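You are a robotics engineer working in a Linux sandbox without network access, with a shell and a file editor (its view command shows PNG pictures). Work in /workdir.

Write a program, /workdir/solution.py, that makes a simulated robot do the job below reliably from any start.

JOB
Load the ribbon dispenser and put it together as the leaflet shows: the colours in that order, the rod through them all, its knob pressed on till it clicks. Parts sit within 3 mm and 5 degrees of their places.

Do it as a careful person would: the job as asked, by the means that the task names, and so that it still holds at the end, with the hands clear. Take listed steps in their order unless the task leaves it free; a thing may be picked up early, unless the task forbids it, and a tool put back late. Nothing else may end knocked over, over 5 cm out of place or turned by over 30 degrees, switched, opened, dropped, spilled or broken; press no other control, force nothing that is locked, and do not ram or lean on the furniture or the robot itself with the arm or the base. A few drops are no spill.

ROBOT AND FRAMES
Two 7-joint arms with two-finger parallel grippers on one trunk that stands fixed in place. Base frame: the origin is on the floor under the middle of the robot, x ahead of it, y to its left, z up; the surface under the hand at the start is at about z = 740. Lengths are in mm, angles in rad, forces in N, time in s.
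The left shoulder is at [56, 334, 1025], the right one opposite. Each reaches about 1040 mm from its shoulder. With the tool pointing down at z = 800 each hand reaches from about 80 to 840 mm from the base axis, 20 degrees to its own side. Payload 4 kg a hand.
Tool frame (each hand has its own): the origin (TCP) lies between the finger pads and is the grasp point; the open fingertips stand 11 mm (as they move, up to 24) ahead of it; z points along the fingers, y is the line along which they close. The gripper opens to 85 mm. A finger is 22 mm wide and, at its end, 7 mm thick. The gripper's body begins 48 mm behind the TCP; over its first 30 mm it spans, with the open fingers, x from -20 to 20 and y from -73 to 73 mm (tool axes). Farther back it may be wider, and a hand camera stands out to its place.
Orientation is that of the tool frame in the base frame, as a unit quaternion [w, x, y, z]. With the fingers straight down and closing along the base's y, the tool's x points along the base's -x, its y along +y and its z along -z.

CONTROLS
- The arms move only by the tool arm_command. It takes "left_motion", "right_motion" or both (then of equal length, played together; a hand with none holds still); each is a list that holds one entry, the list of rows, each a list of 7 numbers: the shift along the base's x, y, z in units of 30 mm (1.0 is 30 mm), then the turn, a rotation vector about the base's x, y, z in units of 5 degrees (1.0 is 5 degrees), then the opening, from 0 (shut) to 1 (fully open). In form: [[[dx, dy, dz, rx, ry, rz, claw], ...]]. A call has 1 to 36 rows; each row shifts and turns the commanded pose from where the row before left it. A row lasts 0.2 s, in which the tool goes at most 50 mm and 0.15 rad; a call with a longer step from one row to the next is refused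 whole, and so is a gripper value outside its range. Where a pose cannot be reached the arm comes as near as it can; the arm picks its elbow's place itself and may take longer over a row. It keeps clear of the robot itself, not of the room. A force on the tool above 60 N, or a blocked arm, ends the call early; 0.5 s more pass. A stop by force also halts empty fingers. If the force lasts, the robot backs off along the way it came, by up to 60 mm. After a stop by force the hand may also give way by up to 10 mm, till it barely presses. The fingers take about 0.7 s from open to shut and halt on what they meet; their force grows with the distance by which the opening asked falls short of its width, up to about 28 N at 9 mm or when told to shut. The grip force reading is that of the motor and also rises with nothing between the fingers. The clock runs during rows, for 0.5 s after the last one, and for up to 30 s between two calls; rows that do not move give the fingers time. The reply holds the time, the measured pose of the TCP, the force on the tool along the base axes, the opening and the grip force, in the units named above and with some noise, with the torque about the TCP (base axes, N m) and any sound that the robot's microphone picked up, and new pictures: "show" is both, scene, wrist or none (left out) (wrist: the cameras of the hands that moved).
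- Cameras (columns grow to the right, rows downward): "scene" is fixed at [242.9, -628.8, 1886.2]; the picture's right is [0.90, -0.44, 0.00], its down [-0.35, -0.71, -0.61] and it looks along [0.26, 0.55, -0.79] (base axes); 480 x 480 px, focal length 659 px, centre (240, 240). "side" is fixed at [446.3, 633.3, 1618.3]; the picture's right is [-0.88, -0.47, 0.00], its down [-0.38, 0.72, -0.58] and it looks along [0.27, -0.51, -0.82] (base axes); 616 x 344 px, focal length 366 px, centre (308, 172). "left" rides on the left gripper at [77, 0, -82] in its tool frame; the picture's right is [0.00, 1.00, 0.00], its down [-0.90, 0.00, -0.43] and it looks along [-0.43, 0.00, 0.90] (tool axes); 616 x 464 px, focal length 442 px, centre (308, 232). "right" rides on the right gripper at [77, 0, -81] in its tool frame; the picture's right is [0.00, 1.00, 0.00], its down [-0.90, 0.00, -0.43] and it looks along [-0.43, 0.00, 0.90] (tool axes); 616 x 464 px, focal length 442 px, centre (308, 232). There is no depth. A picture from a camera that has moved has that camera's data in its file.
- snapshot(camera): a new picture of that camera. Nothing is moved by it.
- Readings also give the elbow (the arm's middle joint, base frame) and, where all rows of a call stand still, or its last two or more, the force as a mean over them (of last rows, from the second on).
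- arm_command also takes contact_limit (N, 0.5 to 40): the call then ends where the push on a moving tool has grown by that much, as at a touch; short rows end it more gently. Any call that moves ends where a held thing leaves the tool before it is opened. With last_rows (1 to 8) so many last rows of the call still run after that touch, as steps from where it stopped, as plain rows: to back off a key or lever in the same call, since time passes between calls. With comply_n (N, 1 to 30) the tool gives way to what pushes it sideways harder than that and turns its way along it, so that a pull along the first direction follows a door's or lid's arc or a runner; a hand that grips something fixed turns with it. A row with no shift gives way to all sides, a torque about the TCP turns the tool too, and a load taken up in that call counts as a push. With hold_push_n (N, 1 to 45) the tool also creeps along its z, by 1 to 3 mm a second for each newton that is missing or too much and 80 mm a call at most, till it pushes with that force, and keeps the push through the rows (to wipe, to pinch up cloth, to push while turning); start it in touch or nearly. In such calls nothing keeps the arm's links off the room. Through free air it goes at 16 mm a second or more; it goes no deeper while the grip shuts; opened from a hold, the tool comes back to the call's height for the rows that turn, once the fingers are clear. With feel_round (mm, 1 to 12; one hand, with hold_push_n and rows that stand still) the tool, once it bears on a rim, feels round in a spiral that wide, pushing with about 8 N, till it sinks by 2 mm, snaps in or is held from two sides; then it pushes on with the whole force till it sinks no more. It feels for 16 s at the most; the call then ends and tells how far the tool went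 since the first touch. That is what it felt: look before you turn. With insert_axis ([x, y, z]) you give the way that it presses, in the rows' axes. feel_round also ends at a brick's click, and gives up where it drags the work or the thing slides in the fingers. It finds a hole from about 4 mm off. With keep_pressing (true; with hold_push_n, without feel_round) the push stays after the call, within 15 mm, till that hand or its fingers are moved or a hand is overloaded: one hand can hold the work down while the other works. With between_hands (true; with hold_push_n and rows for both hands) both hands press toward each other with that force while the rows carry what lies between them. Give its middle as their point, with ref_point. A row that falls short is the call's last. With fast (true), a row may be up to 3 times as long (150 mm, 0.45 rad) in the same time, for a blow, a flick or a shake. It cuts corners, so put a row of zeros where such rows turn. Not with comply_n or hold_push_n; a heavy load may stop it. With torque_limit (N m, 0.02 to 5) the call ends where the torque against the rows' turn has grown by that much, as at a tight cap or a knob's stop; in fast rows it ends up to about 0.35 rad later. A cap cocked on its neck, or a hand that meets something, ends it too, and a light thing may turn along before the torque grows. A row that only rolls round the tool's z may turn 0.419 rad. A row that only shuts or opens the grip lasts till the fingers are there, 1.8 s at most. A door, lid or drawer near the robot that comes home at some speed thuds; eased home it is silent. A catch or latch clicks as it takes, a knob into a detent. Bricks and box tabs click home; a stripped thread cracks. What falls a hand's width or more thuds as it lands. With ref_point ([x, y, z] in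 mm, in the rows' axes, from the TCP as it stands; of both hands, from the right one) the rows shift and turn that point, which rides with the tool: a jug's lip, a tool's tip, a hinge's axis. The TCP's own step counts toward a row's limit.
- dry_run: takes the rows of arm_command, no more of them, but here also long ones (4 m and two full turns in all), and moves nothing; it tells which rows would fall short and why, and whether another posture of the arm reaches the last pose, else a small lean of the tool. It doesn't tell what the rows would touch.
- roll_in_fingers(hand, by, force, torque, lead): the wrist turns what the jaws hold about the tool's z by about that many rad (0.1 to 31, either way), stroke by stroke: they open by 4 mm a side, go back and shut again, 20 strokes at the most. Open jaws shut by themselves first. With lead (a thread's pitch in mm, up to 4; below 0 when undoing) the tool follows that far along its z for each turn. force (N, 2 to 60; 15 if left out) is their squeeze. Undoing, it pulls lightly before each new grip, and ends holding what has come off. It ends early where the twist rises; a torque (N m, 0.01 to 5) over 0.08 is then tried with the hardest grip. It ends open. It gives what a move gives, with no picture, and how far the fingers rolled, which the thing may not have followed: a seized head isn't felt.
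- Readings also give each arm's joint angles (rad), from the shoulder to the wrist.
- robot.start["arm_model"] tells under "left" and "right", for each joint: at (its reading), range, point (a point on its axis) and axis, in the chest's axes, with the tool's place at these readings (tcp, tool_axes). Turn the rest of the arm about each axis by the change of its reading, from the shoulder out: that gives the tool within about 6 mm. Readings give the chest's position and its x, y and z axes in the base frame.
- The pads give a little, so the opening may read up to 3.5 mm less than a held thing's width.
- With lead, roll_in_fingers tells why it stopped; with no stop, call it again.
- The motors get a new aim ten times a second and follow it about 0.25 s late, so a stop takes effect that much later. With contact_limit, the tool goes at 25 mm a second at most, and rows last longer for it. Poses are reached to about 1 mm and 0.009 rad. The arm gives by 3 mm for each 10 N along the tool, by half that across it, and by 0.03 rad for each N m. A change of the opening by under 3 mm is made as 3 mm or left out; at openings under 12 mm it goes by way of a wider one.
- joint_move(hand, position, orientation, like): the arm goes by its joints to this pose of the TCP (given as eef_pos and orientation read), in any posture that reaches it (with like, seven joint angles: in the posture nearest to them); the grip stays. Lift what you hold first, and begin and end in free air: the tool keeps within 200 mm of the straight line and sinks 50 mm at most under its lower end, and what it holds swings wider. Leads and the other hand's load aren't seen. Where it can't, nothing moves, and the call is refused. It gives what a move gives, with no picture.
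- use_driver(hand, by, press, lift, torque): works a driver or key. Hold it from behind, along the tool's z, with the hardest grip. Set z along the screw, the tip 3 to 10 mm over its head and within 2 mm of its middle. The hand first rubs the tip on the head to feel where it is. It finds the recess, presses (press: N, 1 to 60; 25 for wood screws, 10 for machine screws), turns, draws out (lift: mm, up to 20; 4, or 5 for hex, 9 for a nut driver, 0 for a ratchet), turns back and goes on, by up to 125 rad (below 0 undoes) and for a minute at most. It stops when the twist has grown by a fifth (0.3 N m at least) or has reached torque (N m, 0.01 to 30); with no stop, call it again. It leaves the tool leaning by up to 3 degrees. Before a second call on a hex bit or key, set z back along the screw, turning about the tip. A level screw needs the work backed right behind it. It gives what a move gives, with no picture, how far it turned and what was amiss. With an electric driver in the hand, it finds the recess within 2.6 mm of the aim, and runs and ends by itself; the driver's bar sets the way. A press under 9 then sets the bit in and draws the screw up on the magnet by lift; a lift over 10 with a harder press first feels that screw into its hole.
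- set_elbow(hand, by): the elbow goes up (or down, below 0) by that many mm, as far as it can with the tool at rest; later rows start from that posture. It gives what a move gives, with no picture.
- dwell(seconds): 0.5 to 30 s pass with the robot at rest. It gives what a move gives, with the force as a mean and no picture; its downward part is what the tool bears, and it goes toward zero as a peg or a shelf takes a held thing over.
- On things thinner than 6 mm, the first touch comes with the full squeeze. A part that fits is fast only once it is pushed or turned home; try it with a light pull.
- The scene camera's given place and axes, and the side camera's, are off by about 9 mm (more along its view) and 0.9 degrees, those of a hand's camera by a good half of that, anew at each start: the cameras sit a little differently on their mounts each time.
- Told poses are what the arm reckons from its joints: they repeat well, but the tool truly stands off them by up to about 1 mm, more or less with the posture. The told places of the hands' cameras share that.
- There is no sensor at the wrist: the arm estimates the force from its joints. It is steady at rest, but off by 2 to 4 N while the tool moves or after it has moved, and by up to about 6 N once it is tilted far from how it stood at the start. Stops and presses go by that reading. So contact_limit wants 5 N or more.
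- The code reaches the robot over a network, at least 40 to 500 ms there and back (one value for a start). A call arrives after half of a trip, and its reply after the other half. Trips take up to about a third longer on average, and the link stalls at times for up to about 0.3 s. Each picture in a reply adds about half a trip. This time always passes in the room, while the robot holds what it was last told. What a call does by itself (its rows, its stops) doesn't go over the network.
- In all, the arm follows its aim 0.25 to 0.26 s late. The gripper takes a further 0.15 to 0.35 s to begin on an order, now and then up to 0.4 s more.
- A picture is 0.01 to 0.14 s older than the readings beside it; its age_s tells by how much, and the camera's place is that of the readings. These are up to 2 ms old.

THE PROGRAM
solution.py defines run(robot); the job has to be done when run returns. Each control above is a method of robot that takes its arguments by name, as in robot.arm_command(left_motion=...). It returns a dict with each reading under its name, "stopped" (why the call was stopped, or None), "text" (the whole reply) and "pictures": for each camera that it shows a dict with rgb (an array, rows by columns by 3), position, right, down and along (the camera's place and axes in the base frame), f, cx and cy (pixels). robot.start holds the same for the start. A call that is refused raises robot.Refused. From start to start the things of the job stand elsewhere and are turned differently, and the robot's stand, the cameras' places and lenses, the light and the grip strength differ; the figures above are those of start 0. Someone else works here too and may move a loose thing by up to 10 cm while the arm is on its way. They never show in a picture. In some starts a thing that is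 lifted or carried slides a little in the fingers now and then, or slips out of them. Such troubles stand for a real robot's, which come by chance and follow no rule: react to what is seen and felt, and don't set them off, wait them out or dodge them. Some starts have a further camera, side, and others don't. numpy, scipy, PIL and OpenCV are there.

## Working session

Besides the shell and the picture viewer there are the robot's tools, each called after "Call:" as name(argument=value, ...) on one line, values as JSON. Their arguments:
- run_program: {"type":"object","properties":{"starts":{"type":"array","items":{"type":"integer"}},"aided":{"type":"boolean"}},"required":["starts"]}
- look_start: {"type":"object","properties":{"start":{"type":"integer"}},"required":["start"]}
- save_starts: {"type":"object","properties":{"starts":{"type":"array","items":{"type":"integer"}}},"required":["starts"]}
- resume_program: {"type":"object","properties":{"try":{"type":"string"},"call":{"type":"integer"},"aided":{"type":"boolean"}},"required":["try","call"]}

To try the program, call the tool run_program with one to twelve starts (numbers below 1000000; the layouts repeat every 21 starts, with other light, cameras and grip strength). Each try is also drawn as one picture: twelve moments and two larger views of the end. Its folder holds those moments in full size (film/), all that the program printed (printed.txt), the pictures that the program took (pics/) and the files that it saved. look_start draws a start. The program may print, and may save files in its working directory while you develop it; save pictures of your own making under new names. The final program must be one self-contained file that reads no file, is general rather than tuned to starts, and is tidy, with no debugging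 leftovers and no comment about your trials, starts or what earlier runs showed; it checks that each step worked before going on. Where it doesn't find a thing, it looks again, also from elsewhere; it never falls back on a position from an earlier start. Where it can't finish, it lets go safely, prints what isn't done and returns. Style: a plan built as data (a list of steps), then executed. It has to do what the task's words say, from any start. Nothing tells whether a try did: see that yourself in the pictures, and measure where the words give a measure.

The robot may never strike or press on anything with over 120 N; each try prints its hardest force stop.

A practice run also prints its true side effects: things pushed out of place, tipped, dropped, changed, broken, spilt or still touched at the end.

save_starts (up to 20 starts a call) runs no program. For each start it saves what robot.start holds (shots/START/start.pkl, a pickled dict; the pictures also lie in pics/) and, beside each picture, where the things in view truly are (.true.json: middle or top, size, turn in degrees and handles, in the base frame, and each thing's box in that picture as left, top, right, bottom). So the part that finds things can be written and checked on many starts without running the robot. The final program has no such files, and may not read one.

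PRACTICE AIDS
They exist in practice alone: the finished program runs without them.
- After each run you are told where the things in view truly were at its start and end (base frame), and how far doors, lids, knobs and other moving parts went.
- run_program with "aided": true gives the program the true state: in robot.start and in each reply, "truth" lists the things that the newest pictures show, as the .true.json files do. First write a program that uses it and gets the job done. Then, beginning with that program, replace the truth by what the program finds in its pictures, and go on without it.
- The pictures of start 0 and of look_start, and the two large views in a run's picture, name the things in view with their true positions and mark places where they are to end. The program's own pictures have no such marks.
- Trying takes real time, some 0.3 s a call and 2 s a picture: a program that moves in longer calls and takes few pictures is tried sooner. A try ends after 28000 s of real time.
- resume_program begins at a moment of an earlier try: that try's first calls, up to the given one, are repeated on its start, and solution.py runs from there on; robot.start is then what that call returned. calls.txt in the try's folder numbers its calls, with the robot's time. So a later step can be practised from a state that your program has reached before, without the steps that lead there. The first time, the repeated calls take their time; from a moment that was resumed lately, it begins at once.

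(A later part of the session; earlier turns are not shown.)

```bash
cd /workdir; wc -l src/*.py; cat src/a_geom.py src/b_shape.py
```

```text
   83 src/a_geom.py
  218 src/b_shape.py
  242 src/c_vision.py
  143 src/d_hand.py
   49 src/e_parts.py
  214 src/f_job.py
   19 src/g_plan.py
  968 total
"""Load the ribbon dispenser and put it together as its leaflet shows.

Every part is found by fitting its edges to the hand cameras' pictures.  The job is a
list of steps (see make_plan); each one is done, checked by eye and, if need be, repeated.
Lengths are in mm, angles in degrees unless said otherwise, poses are 4 x 4 matrices.
"""
from dataclasses import dataclass, field
from functools import cache
from itertools import pairwise, product

import cv2
import numpy as np
from scipy.optimize import linear_sum_assignment
from scipy.spatial.transform import Rotation

# ---------------------------------------------------------------- poses

X, Y, Z = np.eye(3)
SAME = np.eye(4)
SIDES = (1, -1)
TABLE = 740.0


def shift(*offset):
    pose = np.eye(4)
    pose[:3, 3] = np.ravel(offset)
    return pose


def nudge(six):
    """The pose of a shift (mm) and a rotation vector (rad)."""
    pose = shift(six[:3])
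    pose[:3, :3] = Rotation.from_rotvec(six[3:]).as_matrix()
    return pose


def turn(axis, degrees):
    return nudge(np.r_[0, 0, 0, np.radians(degrees) * axis])


def flat(x, y, z, yaw=0):
    return shift(x, y, z) @ turn(Z, yaw)


def inv(pose):
    return np.linalg.inv(pose)


def about(pivot, motion):
    """A motion that is given in the pivot's axes."""
    return pivot @ motion @ inv(pivot)


def place(pose, points):
    return np.asarray(points, float) @ pose[:3, :3].T + pose[:3, 3]


def unit(vectors):
    return vectors / np.maximum(np.linalg.norm(vectors, axis=-1, keepdims=True), 1e-9)


def heading(pose):
    """How far the pose's y axis is turned about the vertical."""
    return np.degrees(np.arctan2(-pose[0, 1], pose[1, 1]))


def rotation(pose):
    return np.degrees(Rotation.from_matrix(pose[:3, :3]).as_rotvec())


def distance(pose, other):
    return np.linalg.norm(pose[:3, 3] - other[:3, 3])


def steps(half_range, step):
    return np.arange(-(half_range // step), half_range // step + 1) * step


def grid(half_range, step, axes=(X, Y)):
    ticks = [steps(half_range, step)] * len(axes)
    return np.stack(np.meshgrid(*ticks), -1).reshape(-1, len(axes)) @ np.array(axes)


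# ---------------------------------------------------------------- shapes
# A part's x points to the dispenser's back, its y to the left, its z up.

class Shape:
    """The edges that a camera sees of a thing, and the convex solids that hide what is behind."""

    def __init__(self, spacing=2.5):
        self.spacing = spacing
        self.edges = []     # points, their directions, their lighter sides (zero if not known)
        self.tubes = []     # points on the axis, the axis, the radii there, the taper
        self.solids = []    # outward normals and their distances

    def shares(self, length):
        count = max(2, round(length / self.spacing))
        return (np.arange(count)[:, None] + 0.5) / count

    @staticmethod
    def spokes(axis, count):
        angles = (np.arange(count)[:, None] + 0.5) * 2 * np.pi / count
        return np.cos(angles) * X + np.sin(angles) * np.cross(axis, X)

    def line(self, *corners, lighter=0):
        for a, b in pairwise(np.array(corners, float)):
            points = a + self.shares(np.linalg.norm(b - a)) * (b - a)
            self.edges.append((points, 0 * points + unit(b - a), 0 * points + lighter))

    def ring(self, centre, axis, radius, outward=0, lighter=0):
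        spokes = self.spokes(axis, max(12, round(2 * np.pi * radius / self.spacing)))
        self.edges.append((centre + radius * spokes, np.cross(axis, spokes), outward * spokes + lighter))

    def block(self, a, b):
        self.solids.append((np.vstack([np.eye(3), -np.eye(3)]), np.r_[np.maximum(a, b), -np.minimum(a, b)]))

    def drum(self, a, b, radius):
        axis = unit(np.subtract(b, a))
        spokes = self.spokes(axis, 24)
        self.solids.append((np.vstack([spokes, axis, -axis]), np.r_[spokes @ a + 0.99 * radius, axis @ b, -axis @ a]))

    def lathe(self, axis, profile, origin=(0, 0, 0), rims=True):
        """A turned solid, given by pairs of a distance along the axis and a radius."""
        for (a, from_radius), (b, to_radius) in pairwise(profile):
            if b > a:
                self.drum(origin + a * axis, origin + b * axis, min(from_radius, to_radius))
            if b > a + 3:
                shares, growth = self.shares(b - a), to_radius - from_radius
                self.tubes.append((origin + (a + shares * (b - a)) * axis, axis, from_radius + shares * growth, growth / (b - a)))
        for at, radius in profile * rims:
            self.ring(origin + at * axis, axis, radius)

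    def include(self, other, at):
        self.edges += [(points + at, *rest) for points, *rest in other.edges]
        self.tubes += [(centres + at, *rest) for centres, *rest in other.tubes]
        self.solids += [(normals, limits + normals @ at) for normals, limits in other.solids]

    def outline(self, eye):
        """Edge points, their directions and their lighter sides, as seen from the eye."""
        pieces = list(self.edges)
        for centres, axis, radii, taper in self.tubes:
            to_eye = eye - centres[0]
            along = to_eye @ axis
            to_eye -= along * axis
            sine = (radii[0, 0] + taper * along) / np.linalg.norm(to_eye)
            for side in SIDES * int(abs(sine) < 1):
                spoke = sine * unit(to_eye) + side * np.sqrt(1 - sine ** 2) * np.cross(axis, unit(to_eye))
                pieces.append((centres + radii * spoke, 0 * centres + axis + taper * spoke, 0 * centres))
        return [np.vstack(column) for column in zip(*pieces)]

    def hides(self, points, eye):
        hidden = np.zeros(len(points), bool)
        for normals, limits in self.solids:
            rate = (eye - points) @ normals.T + 1e-9
            crossing = (limits - 0.2 - points @ normals.T) / rate
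            enters = np.where(rate < 0, crossing, 0).max(1, initial=0)
            leaves = np.where(rate > 0, crossing, 1).min(1, initial=1)
            hidden |= enters < leaves
        return hidden


def fingertip(opening):
    """How far the fingertips stand ahead of the TCP."""
    return np.interp(opening, [0, 9, 25, 38, 51, 68, 85], [25, 24.7, 23.5, 22, 19.9, 16.3, 11.7])


@cache
def finger_solids(opening):
    shape, inner, tip = Shape(), opening / 2, fingertip(opening)
    for side in SIDES:
        for width, near, far, short in ((11.5, -0.5, 7, 1), (13.5, 6, 14.5, 9), (19.5, 6, 46, 32)):
            shape.block((-width, side * (inner + near), -60), (width, side * (inner + far), tip - short))
    return shape


@cache
def open_finger_edges():
    shape = Shape(1.2)
    for side in SIDES:
        pad, seam, back = side * 42.45, side * 43.8, side * 48.9
        shape.line((11.8, seam, 7), (11.8, seam, -23), lighter=side * Y)
        shape.line((11.8, back, -3), (11.8, back, -23), lighter=-side * Y)
        for z in (8, -25.6):
            shape.line((11.8, seam, z), (11.8, back, z), lighter=Z)
        shape.line((6, pad, 11.7), (-6, pad, 11.7), lighter=Z)
        shape.line((-10.2, pad, 6), (-10.2, pad, -14), lighter=-X)
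    return shape


HALF_DEPTH, HALF_LENGTH, INSIDE = 46, 114, 102      # the frame's outer sizes and its walls' inner faces
FLOOR, AXLE, WALL_TOP, PEG_TOP = 11, 40, 77, 84     # heights in the frame
GROOVE, PEG, PITCH = 37, 108, 34                    # middles of the grooves and the pegs; from pocket to pocket
PLATE_END, GUIDE_HEIGHT, PANEL_HEIGHT = 106.5, 35.7, 65.3
REEL_RADIUS, HOLDER_TOP = 28.7, 8


def frame_shape():
    shape, near, far = Shape(), GROOVE - 2.5, GROOVE + 2.5
    shape.block((-HALF_DEPTH, -HALF_LENGTH, 0), (HALF_DEPTH, HALF_LENGTH, FLOOR))
    for end in SIDES:
        inner, peg, outer, face = end * INSIDE, end * PEG, end * HALF_LENGTH, end * HALF_DEPTH
        shape.line((face, -INSIDE, FLOOR), (face, INSIDE, FLOOR))
        shape.line((face, -HALF_LENGTH, 0), (face, HALF_LENGTH, 0))
        shape.block((-near, inner, 0), (near, outer, WALL_TOP))
        shape.block((-HALF_DEPTH, peg, 0), (HALF_DEPTH, outer, WALL_TOP))
        shape.line((-near, inner, WALL_TOP), (near, inner, WALL_TOP))
        shape.lathe(Z, [(WALL_TOP, 2.9), (PEG_TOP - 2, 2.9)], (0, peg, 0), rims=False)
        shape.ring((0, peg, WALL_TOP), Z, 2.9, outward=1)
        for z in (0, WALL_TOP):
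            shape.line((-HALF_DEPTH, outer, z), (HALF_DEPTH, outer, z))
        for y in (inner, outer):
            shape.ring((0, y, AXLE), Y, 5.15, outward=1)
        for side in SIDES:
            x, a, b = side * HALF_DEPTH, side * near, side * far
            shape.block((b, inner, 0), (x, outer, WALL_TOP))
            shape.line((x, outer, 0), (x, outer, WALL_TOP), (x, inner, WALL_TOP), (x, inner, FLOOR))
            shape.line((x, inner, WALL_TOP), (b, inner, WALL_TOP))
            shape.line((a, peg, WALL_TOP), (a, inner, WALL_TOP), (a, inner, FLOOR), lighter=-side * X)
            shape.line((b, peg, WALL_TOP), (b, inner, WALL_TOP), (b, inner, FLOOR), lighter=side * X)
            shape.line((a, peg, WALL_TOP), (b, peg, WALL_TOP), lighter=end * Y)
    for y in steps(INSIDE, PITCH):
        shape.block((-26.7, max(y - 7, -INSIDE), 0), (26.7, min(y + 7, INSIDE), 28.5))
        for side in SIDES:
            if abs(y + 7 * side) < INSIDE:
                shape.line((-25, y + 7 * side, 28.5), (25, y + 7 * side, 28.5), lighter=-side * Y)
            if abs(y) < INSIDE:
                shape.line((26.7 * side, y - 5, 28.5), (26.7 * side, y + 5, 28.5))
    return shape


def reel_shape():
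    shape = Shape()
    shape.lathe(Y, [(-7.5, 27.5), (7.5, 27.5)], rims=False)
    for side in SIDES:
        inner, outer = 7.5 * side * Y, 9.15 * side * Y
        shape.drum(inner, outer, REEL_RADIUS)
        shape.ring(outer, Y, REEL_RADIUS)
        for radius in (27.5, REEL_RADIUS):
            shape.ring(inner, Y, radius, lighter=side * Y)
        for radius, outward in ((23.7, 1), (12.8, -1), (7.5, 1)):
            shape.ring(outer, Y, radius, outward)
    return shape


def rod_shape():
    """Its origin is the shoulder of the head."""
    shape = Shape(2)
    shape.lathe(Y, [(-20, 9), (-18, 11), (-2, 11)])
    shape.lathe(Y, [(-2, 11), (0, 9), (0, 4.6), (235, 4.6), (241, 1.4)], rims=False)
    shape.ring(241 * Y, Y, 1.4)
    return shape


def knob_shape():
    """Its origin is the mouth of the hole."""
    shape = Shape(1.5)
    shape.lathe(Y, [(0, 10.6), (18, 10.6), (20, 8.8)])
    shape.ring(0 * Y, Y, 4.6, outward=1)
    return shape


def plate_shape(height, notch=0):
    shape, low = Shape(), height - notch
    shape.block((-2, -PLATE_END, 0), (2, PLATE_END, low))
    cuts = [PITCH * (k - 2.5) + side * 9 for k in range(6 if notch else 0) for side in (-1, 1)]
    corners = []
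    for a, b in np.reshape([-PLATE_END, *cuts, PLATE_END], (-1, 2)):
        shape.block((-2, a, 0), (2, b, height))
        corners += [(a, low), (a, height), (b, height), (b, low)]
        for y in (a, b):
            shape.line((-2, y, height), (2, y, height))
    corners = [(-PLATE_END, 0), *corners[1:-1], (PLATE_END, 0), (-PLATE_END, 0)]
    for side in SIDES:
        shape.line(*[(2 * side, y, z) for y, z in corners])
        shape.line((-2, side * PLATE_END, 0), (2, side * PLATE_END, 0))
    return shape


def lid_shape():
    shape = Shape(2)
    shape.line(*[(a * HALF_DEPTH, b * 114.4, 2.8) for a, b in ((1, 1), (1, -1), (-1, -1), (-1, 1), (1, 1))])
    shape.lathe(Z, [(3, 7), (19, 7)], rims=False)
    shape.lathe(Z, [(19.5, 11), (25.5, 11)])
    for end in SIDES:
        shape.ring((0, end * PEG, 2.8), Z, 3.4)
    return shape


def holder_shape(half_depth, half_length, load=()):
    """A slab, with the shapes that stand on it."""
    shape = Shape(4)
    shape.block((-half_depth, -half_length, 0), (half_depth, half_length, 7.3))
    for side, z in product(SIDES, (0, 7.3)):
        x, y = side * half_depth, side * half_length
        shape.line((x, -half_length, z), (x, half_length, z), lighter=side * X)
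        shape.line((-half_depth, y, z), (half_depth, y, z), lighter=side * Y)
    for other, at in load:
        shape.include(other, at)
    return shape
```

```bash
cd /workdir; cat src/c_vision.py
```

```text
# ---------------------------------------------------------------- seeing

def slack(mm, degrees):
    """How far a pose may be off, along and about three axes."""
    return np.r_[np.broadcast_to(mm, 3), np.radians(np.broadcast_to(degrees, 3))]


MOUNT = shift(77, 0, -81.3) @ turn(Y, -25.5) @ turn(Z, 90)
MOUNT_SLACK, ARM_SLACK = slack((5, 5, 10), 0.7), slack(0.5, 0.08)
RESTING, HELD, LOOSE = slack((4, 4, 0.3), (0.04, 0.04, 3)), slack((4, 4, 0.1), (0.03, 0.03, 3)), slack(4, 2)


@dataclass(eq=False)
class Body:
    """A shape at a pose.  It slides in its pivot's xy plane and turns about the pivot's z axis."""
    shape: Shape
    pose: np.ndarray = None
    pivot: np.ndarray = field(default_factory=SAME.copy)
    seen: int = 0           # edge points that the last fit expected in view
    match: float = 0.0      # the share of them that it found


class View:
    """A hand camera's picture with the pose that it was taken from."""

    def __init__(self, picture, opening, mount_error):
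        told = shift(picture["position"])
        axes = np.array([picture["right"], picture["down"], picture["along"]]).T
        told[:3, :3] = Rotation.from_matrix(axes).as_matrix()
        self.tool = told @ inv(MOUNT)
        self.opening = round(float(opening))
        self.mount_error, self.arm_error = mount_error.copy(), np.zeros(6)
        self.f = picture["f"]
        self.centre = np.array([picture["cx"], picture["cy"]]) - 0.5
        self.image = cv2.GaussianBlur(np.asarray(picture["rgb"], np.float32), (0, 0), 0.7)
        self.size = np.array(self.image.shape[1::-1])
        self.maps = None

    @property
    def camera(self):
        return self.tool @ MOUNT @ nudge(self.mount_error + self.arm_error)

    def fingers(self, shape=None):
        return Body(shape or finger_solids(self.opening), self.camera @ inv(MOUNT @ nudge(self.mount_error)))

    def pixels(self, points):
        local = place(inv(self.camera), points)
        return local[..., :2] / np.maximum(local[..., 2:], 1) * self.f + self.centre

    def colours(self, pixels):
        pixels = np.asarray(pixels, np.float32)
        return cv2.remap(self.image, pixels[..., 0], pixels[..., 1], cv2.INTER_LINEAR, borderMode=cv2.BORDER_REPLICATE)

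    def shows(self, points, bodies):
        """Which points lie in the picture with none of the bodies in front of them."""
        pixels, eye = self.pixels(points), self.camera[:3, 3]
        clear = np.all((pixels > 3) & (pixels < self.size - 4), axis=1)
        for body in bodies:
            back = inv(body.pose)
            clear[clear] = ~body.shape.hides(place(back, points[clear]), place(back, eye))
        return clear

    def edges(self, pose, points, tangents, lighter):
        """Where edge points fall, the way across them and whether it leads to their lighter side."""
        start, ahead, aside = (self.pixels(place(pose, points + 0.1 * step)) for step in (0, tangents, lighter))
        across = unit(ahead - start)[:, ::-1] * [1, -1]
        return start, across, np.sum(unit(aside - start) * across, 1)

    def edge_maps(self):
        """How near each pixel is to an edge: 16 maps by the way it gets lighter, 8 by its direction alone.

        What chance would give, and the picture's rim, count as nothing.
        """
        if self.maps is None:
            gx, gy = (cv2.Sobel(self.image, cv2.CV_32F, k, 1 - k, scale=1 / 8) for k in (1, 0))
            maps = self.maps = np.zeros((24, *gx.shape[:2]), np.float32)
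            disc = cv2.getStructuringElement(cv2.MORPH_ELLIPSE, (7, 7))
            for k, angle in enumerate(np.arange(8) * np.pi / 8):
                across, along = gx * np.cos(angle) + gy * np.sin(angle), gy * np.cos(angle) - gx * np.sin(angle)
                size = np.clip((np.linalg.norm(across, axis=2) - 1.5 * np.linalg.norm(along, axis=2) - 2) / 14, 0, 1)
                for at, side in ((k, across.sum(2) > 0), (k + 8, across.sum(2) <= 0)):
                    maps[at] = cv2.GaussianBlur(cv2.dilate(np.float32(size * side), disc), (0, 0), 1.8)
                maps[k + 16] = np.maximum(maps[k], maps[k + 8])
            for layer in maps:
                layer -= 0.15 + 0.5 * cv2.blur(layer, (41, 41))
            maps[:, [0, -1], :] = maps[:, :, [0, -1]] = 0
        return self.maps


def search(view, shape, poses, shifts, keep=1, apart=12, screens=()):
    """The likeliest of the poses, each tried at each of the shifts."""
    maps, camera = view.edge_maps(), view.camera
    scores = np.zeros((len(poses), len(shifts)))
    moves = np.float32(shifts @ camera[:3, :3])[:, None]
    for row, pose in zip(scores, poses):
        eye = place(inv(pose), camera[:3, 3])
        outline = [column[::1 + len(column) // 500] for column in shape.outline(eye)]
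        shown = ~shape.hides(outline[0], eye) & (view.shows(place(pose, outline[0]), screens) if screens else True)
        if shown.any():
            outline = [column[shown] for column in outline]
            _, across, side = view.edges(pose, *outline)
            layers = np.round(np.arctan2(across[:, 1], across[:, 0]) * 8 / np.pi).astype(int)
            layers = np.where(abs(side) > 0.3, (layers + 8 * (side < 0)) % 16, 16 + layers % 8)
            local = np.float32(place(inv(camera) @ pose, outline[0])) + moves
            scale = view.f / np.maximum(local[..., 2], 1)
            u, v = (np.clip(local[..., k] * scale + np.float32(view.centre[k] + 0.5), 0, view.size[k] - 1) for k in (0, 1))
            row += maps[layers, v.astype(int), u.astype(int)].mean(1)
    spots = np.array([pose[:3, 3] for pose in poses])[:, None] + shifts
    found = []
    while len(found) < keep and scores.max() > -np.inf:
        at = np.unravel_index(scores.argmax(), scores.shape)
        found.append(shift(shifts[at[1]]) @ poses[at[0]])
        scores[np.linalg.norm(spots - spots[at], axis=2) < apart] = -np.inf
    return found


class Trace:
    """A body's visible edge points in one view, each with the picture's edges across it."""

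    def __init__(self, view, body, screens, reach):
        outline = body.shape.outline(place(inv(body.pose), view.camera[:3, 3]))
        shown = view.shows(place(body.pose, outline[0]), screens)
        self.points = outline[0][shown]
        if not shown.any():
            return
        self.start, self.across, side = view.edges(body.pose, *[column[shown] for column in outline])
        ticks, along = steps(reach + 2, 1), self.across[:, None, ::-1] * [1, -1]
        line = self.start[:, None] + ticks[:, None] * self.across[:, None]
        profile = sum(view.colours(line + k * along) for k in (-1.3, 0, 1.3)) / 3
        slope = (profile[:, 2:] - profile[:, :-2]) / 2
        size = np.linalg.norm(slope, axis=2)
        size[np.sign(slope.sum(2)) * side[:, None] < -0.3] = 0
        before, here, after = size[:, :-2], size[:, 1:-1], size[:, 2:]
        peak = (here > before) & (here >= after) & (here > 3.5)
        self.at = ticks[2:-2] + np.where(peak, (after - before) / np.maximum(4 * here - 2 * before - 2 * after, 1e-6), 0)
        self.strength = np.where(peak, np.sqrt(np.minimum(here, 40) / 40), 0)

    def pull(self, view, pose, width):
        """Each point's distance from its likeliest edge, its weight, its place and the distance's gradient."""
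        local = place(inv(view.camera) @ pose, self.points)
        pixels = local[:, :2] / local[:, 2:] * view.f + view.centre
        gaps = np.sum((pixels - self.start) * self.across, 1)[:, None] - self.at
        best = np.argmax(self.strength / (1 + (gaps / width) ** 2), 1)[:, None]
        gap = np.take_along_axis(gaps, best, 1)[:, 0]
        weight = np.take_along_axis(self.strength, best, 1)[:, 0] / (1 + (gap / width) ** 2) ** 2
        gradient = np.c_[self.across, -np.sum(self.across * local[:, :2], 1) / local[:, 2]] * view.f / local[:, 2:]
        return gap, weight, local, gradient


def fit(views, free, screens=(), reach=7, calibrate=False):
    """Move bodies, each within the slack that free gives it, till their edges lie on those in the pictures.

    With calibrate, the views (all of one camera, with open fingers) are moved too, which
    tells how the camera sits on its hand.
    """
    bodies = list(free)
    pivots = [body.pose @ body.pivot for body in bodies]
    slacks = list(free.values()) + ([ARM_SLACK] * len(views) + [MOUNT_SLACK]) * calibrate
    state, stiffness = np.zeros((len(slacks), 6)), 1 / np.concatenate(slacks) ** 2
    if calibrate:
        state[len(bodies):] = [view.arm_error for view in views] + [views[0].mount_error]
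    for stage_reach, width in ((reach, reach * 0.6), (reach, reach * 0.35), (4, 1.4), (3, 0.8)):
        traces = []
        for v, view in enumerate(views):
            in_front = [*bodies, *screens, view.fingers()]
            traces += [(v, b, Trace(view, body, in_front, stage_reach)) for b, body in enumerate(bodies)]
            if calibrate:
                traces.append((v, None, Trace(view, view.fingers(open_finger_edges()), [], 2 * stage_reach)))
        for _ in range(5):
            normal, pull, tally = np.diag(stiffness), stiffness * state.ravel(), np.zeros((len(bodies), 2))
            for v, b, trace in traces:
                if not len(trace.points):
                    continue
                view = views[v]
                gap, weight, local, gradient = trace.pull(view, view.fingers().pose if b is None else bodies[b].pose, width)
                by_camera = -np.c_[gradient, np.cross(local, gradient)]
                blocks = {len(slacks) - 1: by_camera} if calibrate else {}
                if b is not None:
                    own = gradient @ (inv(view.camera) @ bodies[b].pose @ bodies[b].pivot)[:3, :3]
                    blocks[b] = np.c_[own, np.cross(place(inv(bodies[b].pivot), trace.points), own)]
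                    tally[b] += len(gap), np.sum((abs(gap) < 1.2) & (weight > 0))
                    if calibrate:
                        blocks[len(bodies) + v] = by_camera
                rows, at = np.hstack(list(blocks.values())), np.concatenate([6 * k + np.arange(6) for k in blocks])
                weighted = rows.T * weight / width ** 2
                normal[np.ix_(at, at)] += weighted @ rows
                pull[at] += weighted @ gap
            state -= np.linalg.solve(normal, pull).reshape(-1, 6)
            for body, pivot, six in zip(bodies, pivots, state):
                body.pose = pivot @ nudge(six) @ inv(body.pivot)
            for view, six in zip(views * calibrate, state[len(bodies):]):
                view.arm_error, view.mount_error = six.copy(), state[-1].copy()
    for body, (seen, found) in zip(bodies, tally):
        body.seen, body.match = int(seen), found / max(seen, 30)


def fit_best(views, body, guesses, freedom, screens=(), needed=0.6):
    """Fit a body from each guess.  It takes the best pose, if that is good enough."""
    trials = [Body(body.shape, pose, body.pivot) for pose in guesses]
    for trial in trials:
        fit(views, {trial: freedom}, screens)
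    best = max(trials, key=lambda trial: trial.match)
    body.seen, body.match = best.seen, best.match
    if best.match >= needed:
        body.pose = best.pose
    return best.match >= needed


def track(views, body, freedom, screens=(), span=10, swing=6, needed=0.6):
    """Refit a body that may have slid by the span and turned by the swing."""
    view, pivot = views[0], body.pose @ body.pivot
    step = 3.5 * distance(pivot, view.camera) / view.f
    radius = np.linalg.norm(place(inv(body.pivot), body.shape.outline(1000 * unit(X + Z))[0])[:, :2], axis=1).max()
    poses = [about(pivot, turn(Z, angle)) @ body.pose for angle in steps(swing, np.degrees(step / radius))]
    shifts = grid(span, step, pivot[:3, :2].T)
    guesses = search(view, body.shape, poses, shifts, 2, 4 * step, [*screens, view.fingers()])
    return fit_best(views, body, [body.pose, *guesses], freedom, screens, needed)


def seat_camera(view):
    """Find how the camera sits on its hand, from the open fingers in its picture."""
    fingers, axes = view.fingers(open_finger_edges()), view.camera[:3, :3]
    seen, = search(view, fingers.shape, [fingers.pose], grid(13, 0.8, axes.T * [[1], [1], [2]]))
    view.mount_error[:3] += (fingers.pose[:3, 3] - seen[:3, 3]) @ axes
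    fit([view], {}, calibrate=True)


def ribbon_hue(view, reel, screens):
    """The hue of a reel's ribbon and labels, with the picture's light greys taken as neutral."""
    spokes = Shape.spokes(Y, 40)
    points = np.vstack([27.6 * spokes + y * Y for y in (-4, 0, 4)] + [18 * spokes + 9.3 * side * Y for side in SIDES])
    points = place(reel.pose, points)
    points = points[view.shows(points, [reel, *screens, view.fingers()])]
    if len(points) < 10:
        return np.nan
    pixels = view.image[::4, ::4].reshape(-1, 3)
    darkest = pixels.min(1)
    white = pixels[darkest >= np.percentile(darkest, 92)].mean(0)
    colour = np.median(view.colours(view.pixels(points)[None])[0], axis=0) / white
    return cv2.cvtColor(np.float32([[colour]]), cv2.COLOR_RGB2HSV)[0, 0, 0]
```

```bash
cd /workdir; cat src/d_hand.py src/e_parts.py
```

```text
# ---------------------------------------------------------------- the hands

UPRIGHT = np.diag([1.0, -1, -1, 1])         # fingers straight down, camera on the far side
PADS = shift(0, 0, 12) @ turn(X, 90)        # what is held can slide and turn only in this plane
UPPER_ARM, FOREARM, WRIST, REACH = 420.8, 314.4, 310, 712
CLEAR = TABLE + 130                         # an empty hand at this height passes over the work


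class Trouble(Exception):
    """A step did not go as meant."""


def aim(point, yaw=0, lean=0, depth=0, aside=0):
    """The tool's pose with the point at (aside, 0, depth) in its own axes; a lean raises the camera."""
    return shift(point) @ turn(Z, yaw) @ turn(Y, -lean) @ UPRIGHT @ shift(-aside, 0, -depth)


def raised(pose, height):
    return shift(0, 0, max(0, height - pose[2, 3])) @ pose


class Hand:
    def __init__(self, robot, name):
        self.robot, self.name, self.reply = robot, name, robot.start
        self.side = 1 if name == "left" else -1
        self.shoulder = np.add(robot.start["chest position"], (60, 330 * self.side, 0))
        self.rest = aim((430, 350 * self.side, 1020))
        self.aim, self.claw = self.rest, 85     # the pose and the opening last asked for
        self.bias = np.zeros(3)                 # from the arm's own reading to the place told for its camera
        self.mount_error = np.zeros(6)
        self.load = self.hold = None            # the part in the fingers, and its pose in the tool's axes

    def read(self, what):
        return np.asarray(self.reply[f"{self.name}_{what}"], float)

    @property
    def tool(self):
        pose = shift(self.read("eef_pos") + self.bias)
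        pose[:3, :3] = Rotation.from_quat(np.roll(self.read("orientation"), -1)).as_matrix()
        return pose

    def to_wrist(self, pose):
        return place(pose, -WRIST * Z) - self.shoulder

    def reaches(self, pose):
        return 220 < np.linalg.norm(self.to_wrist(pose)) < REACH and abs(heading(pose @ UPRIGHT)) < 140

    def unwind(self):
        """Go to the rest pose, elbow up and the wrist's roll in the middle of its range."""
        x, y, z = wrist = self.to_wrist(self.rest)
        span, bearing = np.linalg.norm(wrist), np.arctan2(y, x)
        elbow = np.pi - np.arccos((UPPER_ARM ** 2 + FOREARM ** 2 - span ** 2) / (2 * UPPER_ARM * FOREARM))
        lift = np.arccos(z / span) - np.arccos((UPPER_ARM ** 2 + span ** 2 - FOREARM ** 2) / (2 * UPPER_ARM * span))
        like = np.array([-self.side * bearing, lift, 0, elbow, 0, np.pi - lift - elbow, self.side * bearing])
        quaternion = np.roll(Rotation.from_matrix(self.rest[:3, :3]).as_quat(), 1)
        self.reply = self.robot.joint_move(hand=self.name, position=self.rest[:3, 3].tolist(),
                                           orientation=quaternion.tolist(), like=like.tolist())

    def path(self, start, goal, pace):
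        """Poses on the straight way, which never rolls the wrist through its stop or leaves the arm's reach."""
        first, last = (heading(pose @ UPRIGHT) for pose in (start, goal))
        upright = turn(Z, -first) @ shift(-start[:3, 3]) @ start
        tilt = rotation(turn(Z, -last) @ goal @ inv(upright))
        count = int(max(distance(start, goal) / pace, (np.linalg.norm(tilt) + abs(last - first)) / (pace / 6))) + 1
        for share in np.arange(1, count) / count:
            spot = (1 - share) * start[:3, 3] + share * goal[:3, 3]
            pose = flat(*spot, first + share * (last - first)) @ turn(tilt, share) @ upright
            wrist = self.to_wrist(pose)
            yield shift(unit(wrist * [1, 1, 0]) * min(0, REACH + 10 - np.linalg.norm(wrist))) @ pose
        yield goal

    def move(self, *goals, opening=None, pace=42, pause=0, pressing=False, **options):
        """Go through the goals, the pace being mm a row.  Tells whether a touch ended the way early."""
        self.claw = self.claw if opening is None else opening
        poses = [self.aim]
        for goal in goals:
            poses += self.path(poses[-1], goal, pace)
        rows = [np.r_[(b - a)[:3, 3] / 30, rotation(b @ inv(a)) / 5, self.claw / 85].tolist()
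                for a, b in pairwise(poses + poses[-1:] * pause)]
        for first in range(0, len(rows), 36):
            motion = {f"{self.name}_motion": [rows[first:first + 36]]}
            self.reply = self.robot.arm_command(**motion, show="none", **options)
            if self.reply["stopped"]:
                break
        stopped = self.reply["stopped"]
        self.aim = self.tool if stopped else poses[-1] if pressing else self.within_play(poses[-1])
        if self.load:
            self.load.pose = self.tool @ self.hold
            if self.read("opening") < self.load.width - 3:
                raise Trouble(f"the {self.forget_load().name} slipped out of the fingers")
        if not (options or pressing) and distance(self.tool, poses[-1]) > 8:
            raise Trouble(f"the {self.name} arm was held up: {stopped or 'out of reach'}")
        return bool(stopped)

    def within_play(self, pose):
        """The pose, brought as near to the measured one as the arm follows its aim."""
        tool = self.tool
        return (shift(tool[:3, 3] + np.clip((pose - tool)[:3, 3], -0.8, 0.8))
                @ turn(np.clip(rotation(pose @ inv(tool)), -0.33, 0.33), 1) @ shift(-tool[:3, 3]) @ tool)

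    def travel(self, goal, height=CLEAR, **options):
        """Go up to the height, across, and down to the goal."""
        self.move(raised(self.aim, height), raised(goal, height), goal, **options)

    def grip(self, opening):
        self.move(opening=opening, pause=1, pressing=True)

    def take(self, part):
        """Shut the fingers on a part and make sure that they have it."""
        self.grip(0)
        if abs(self.read("opening") - part.width) > 2.5:
            self.grip(part.opening)
            raise Trouble(f"the fingers missed the {part.name}")
        self.load = part
        self.note_hold(self.tool)

    def note_hold(self, tool):
        self.hold = inv(tool) @ self.load.pose
        self.load.pivot = inv(self.hold) @ PADS

    def forget_load(self):
        part, self.load = self.load, None
        part.pivot = inv(part.pose) @ shift(part.pose[:3, 3])
        return part

    def release(self):
        self.grip(self.forget_load().opening)

    def view(self):
        picture = self.robot.snapshot(camera=self.name)["pictures"][self.name]
        view = View(picture, self.read("opening"), self.mount_error)
        change = (view.tool - self.tool)[:3, 3]
        self.bias, self.aim = self.bias + change, shift(change) @ self.aim
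        return view

    def look_at(self, point, span, yaw=0, lean=25):
        """A view of the point from the span away; the hand leans out as far as its reach calls for."""
        aside, _, depth = place(MOUNT, (0, -0.08 * span, span))
        poses = [aim(point, yaw, more, depth, aside) for more in range(lean, 70, 4)]
        self.travel(raised(next(filter(self.reaches, poses), poses[-1]), CLEAR), opening=85)
        return self.view()


# ---------------------------------------------------------------- the parts

HUES = {"red": 4, "orange": 33, "yellow": 50, "green": 112, "blue": 220, "purple": 280}  # the leaflet's order, from the left
STANDS = [np.array((x, y, 37.3)) for x in (-75.3, 17) for y in (-65, 0, 65)]             # the reels' places on their rack
SPINS = [turn(Y, -angle) for angle in range(0, 40, 4)]                                   # about a round part's axis


@dataclass(eq=False)
class Part(Body):
    name: str = ""
    home: np.ndarray = None                         # its place on its holder
    seat: np.ndarray = None                         # its place in the frame
    rests: list = field(default_factory=list)       # the ways it can lie on a flat top
    grips: list = field(default_factory=list)       # poses of the tool in its axes, the best first
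    width: float = 0                                # between the pads
    opening: float = 0                              # on the way to it
    round: bool = False                             # turning it about its y axis changes nothing
    hue: float = None
    seated: bool = False


def make_reel(colour, pocket):
    return Part(reel_shape(), name=f"{colour} reel", hue=HUES[colour], seat=shift(0, PITCH * (2.5 - pocket), AXLE + 1),
                rests=[shift(0, 0, REEL_RADIUS), shift(0, 0, 9.2) @ turn(X, 90)], round=True,
                grips=[aim((0, 0, 0), 90, 0, 8)], width=57.4, opening=70)


def make_parts():
    lying = shift(0, 0, 2) @ turn(Y, 90)
    parts = [
        Part(frame_shape(), name="frame", rests=[SAME], width=14.4, opening=25,
             grips=[aim((0, 0, 15 + 8 * np.sin(np.radians(lean))), 0, lean, 24) for lean in range(4, 40, 4)]),
        *[make_reel(colour, pocket) for pocket, colour in enumerate(HUES)],
        Part(rod_shape(), name="rod", home=np.array((-54.5, -111, 24.5)), seat=shift(0, -HALF_LENGTH, AXLE),
             rests=[shift(0, 0, 11) @ turn(X, -1.5)], round=True,
             grips=[aim((0, -10, 0), -90, -35, 16, -4)], width=21.6, opening=38),
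        Part(knob_shape(), name="knob", home=np.array((-105.3, -10.3, 19)), seat=shift(0, HALF_LENGTH + 1, AXLE),
             rests=[shift(0, 0, 11), turn(X, 90), shift(0, 0, 20) @ turn(X, -90)], round=True,
             grips=[aim((0, 10, 0), yaw, 0, 18) for yaw in (90, -90)], width=21.6, opening=36),
        Part(plate_shape(GUIDE_HEIGHT, 8), name="guide", home=np.array((-5, 0, 8.3)), seat=shift(-GROOVE, 0, FLOOR),
             rests=[SAME, lying], grips=[aim((0, -68, GUIDE_HEIGHT - 14), -90, 0, 25)], width=4, opening=20),
        Part(plate_shape(PANEL_HEIGHT), name="panel", home=np.array((99.3, 0, 8)), seat=shift(GROOVE, 0, FLOOR),
             rests=[SAME, lying], grips=[aim((0, 68, PANEL_HEIGHT - 17), 90, 0, 25)], width=4, opening=20),
        Part(lid_shape(), name="lid", home=np.array((77.7, 0, 20)), seat=shift(0, 0, WALL_TOP), rests=[SAME],
             grips=[aim((0, 0, 22.5), 0, lean, 12) for lean in range(8, 44, 4)], width=21.6, opening=40),
    ]
    return {part.name: part for part in parts}
```

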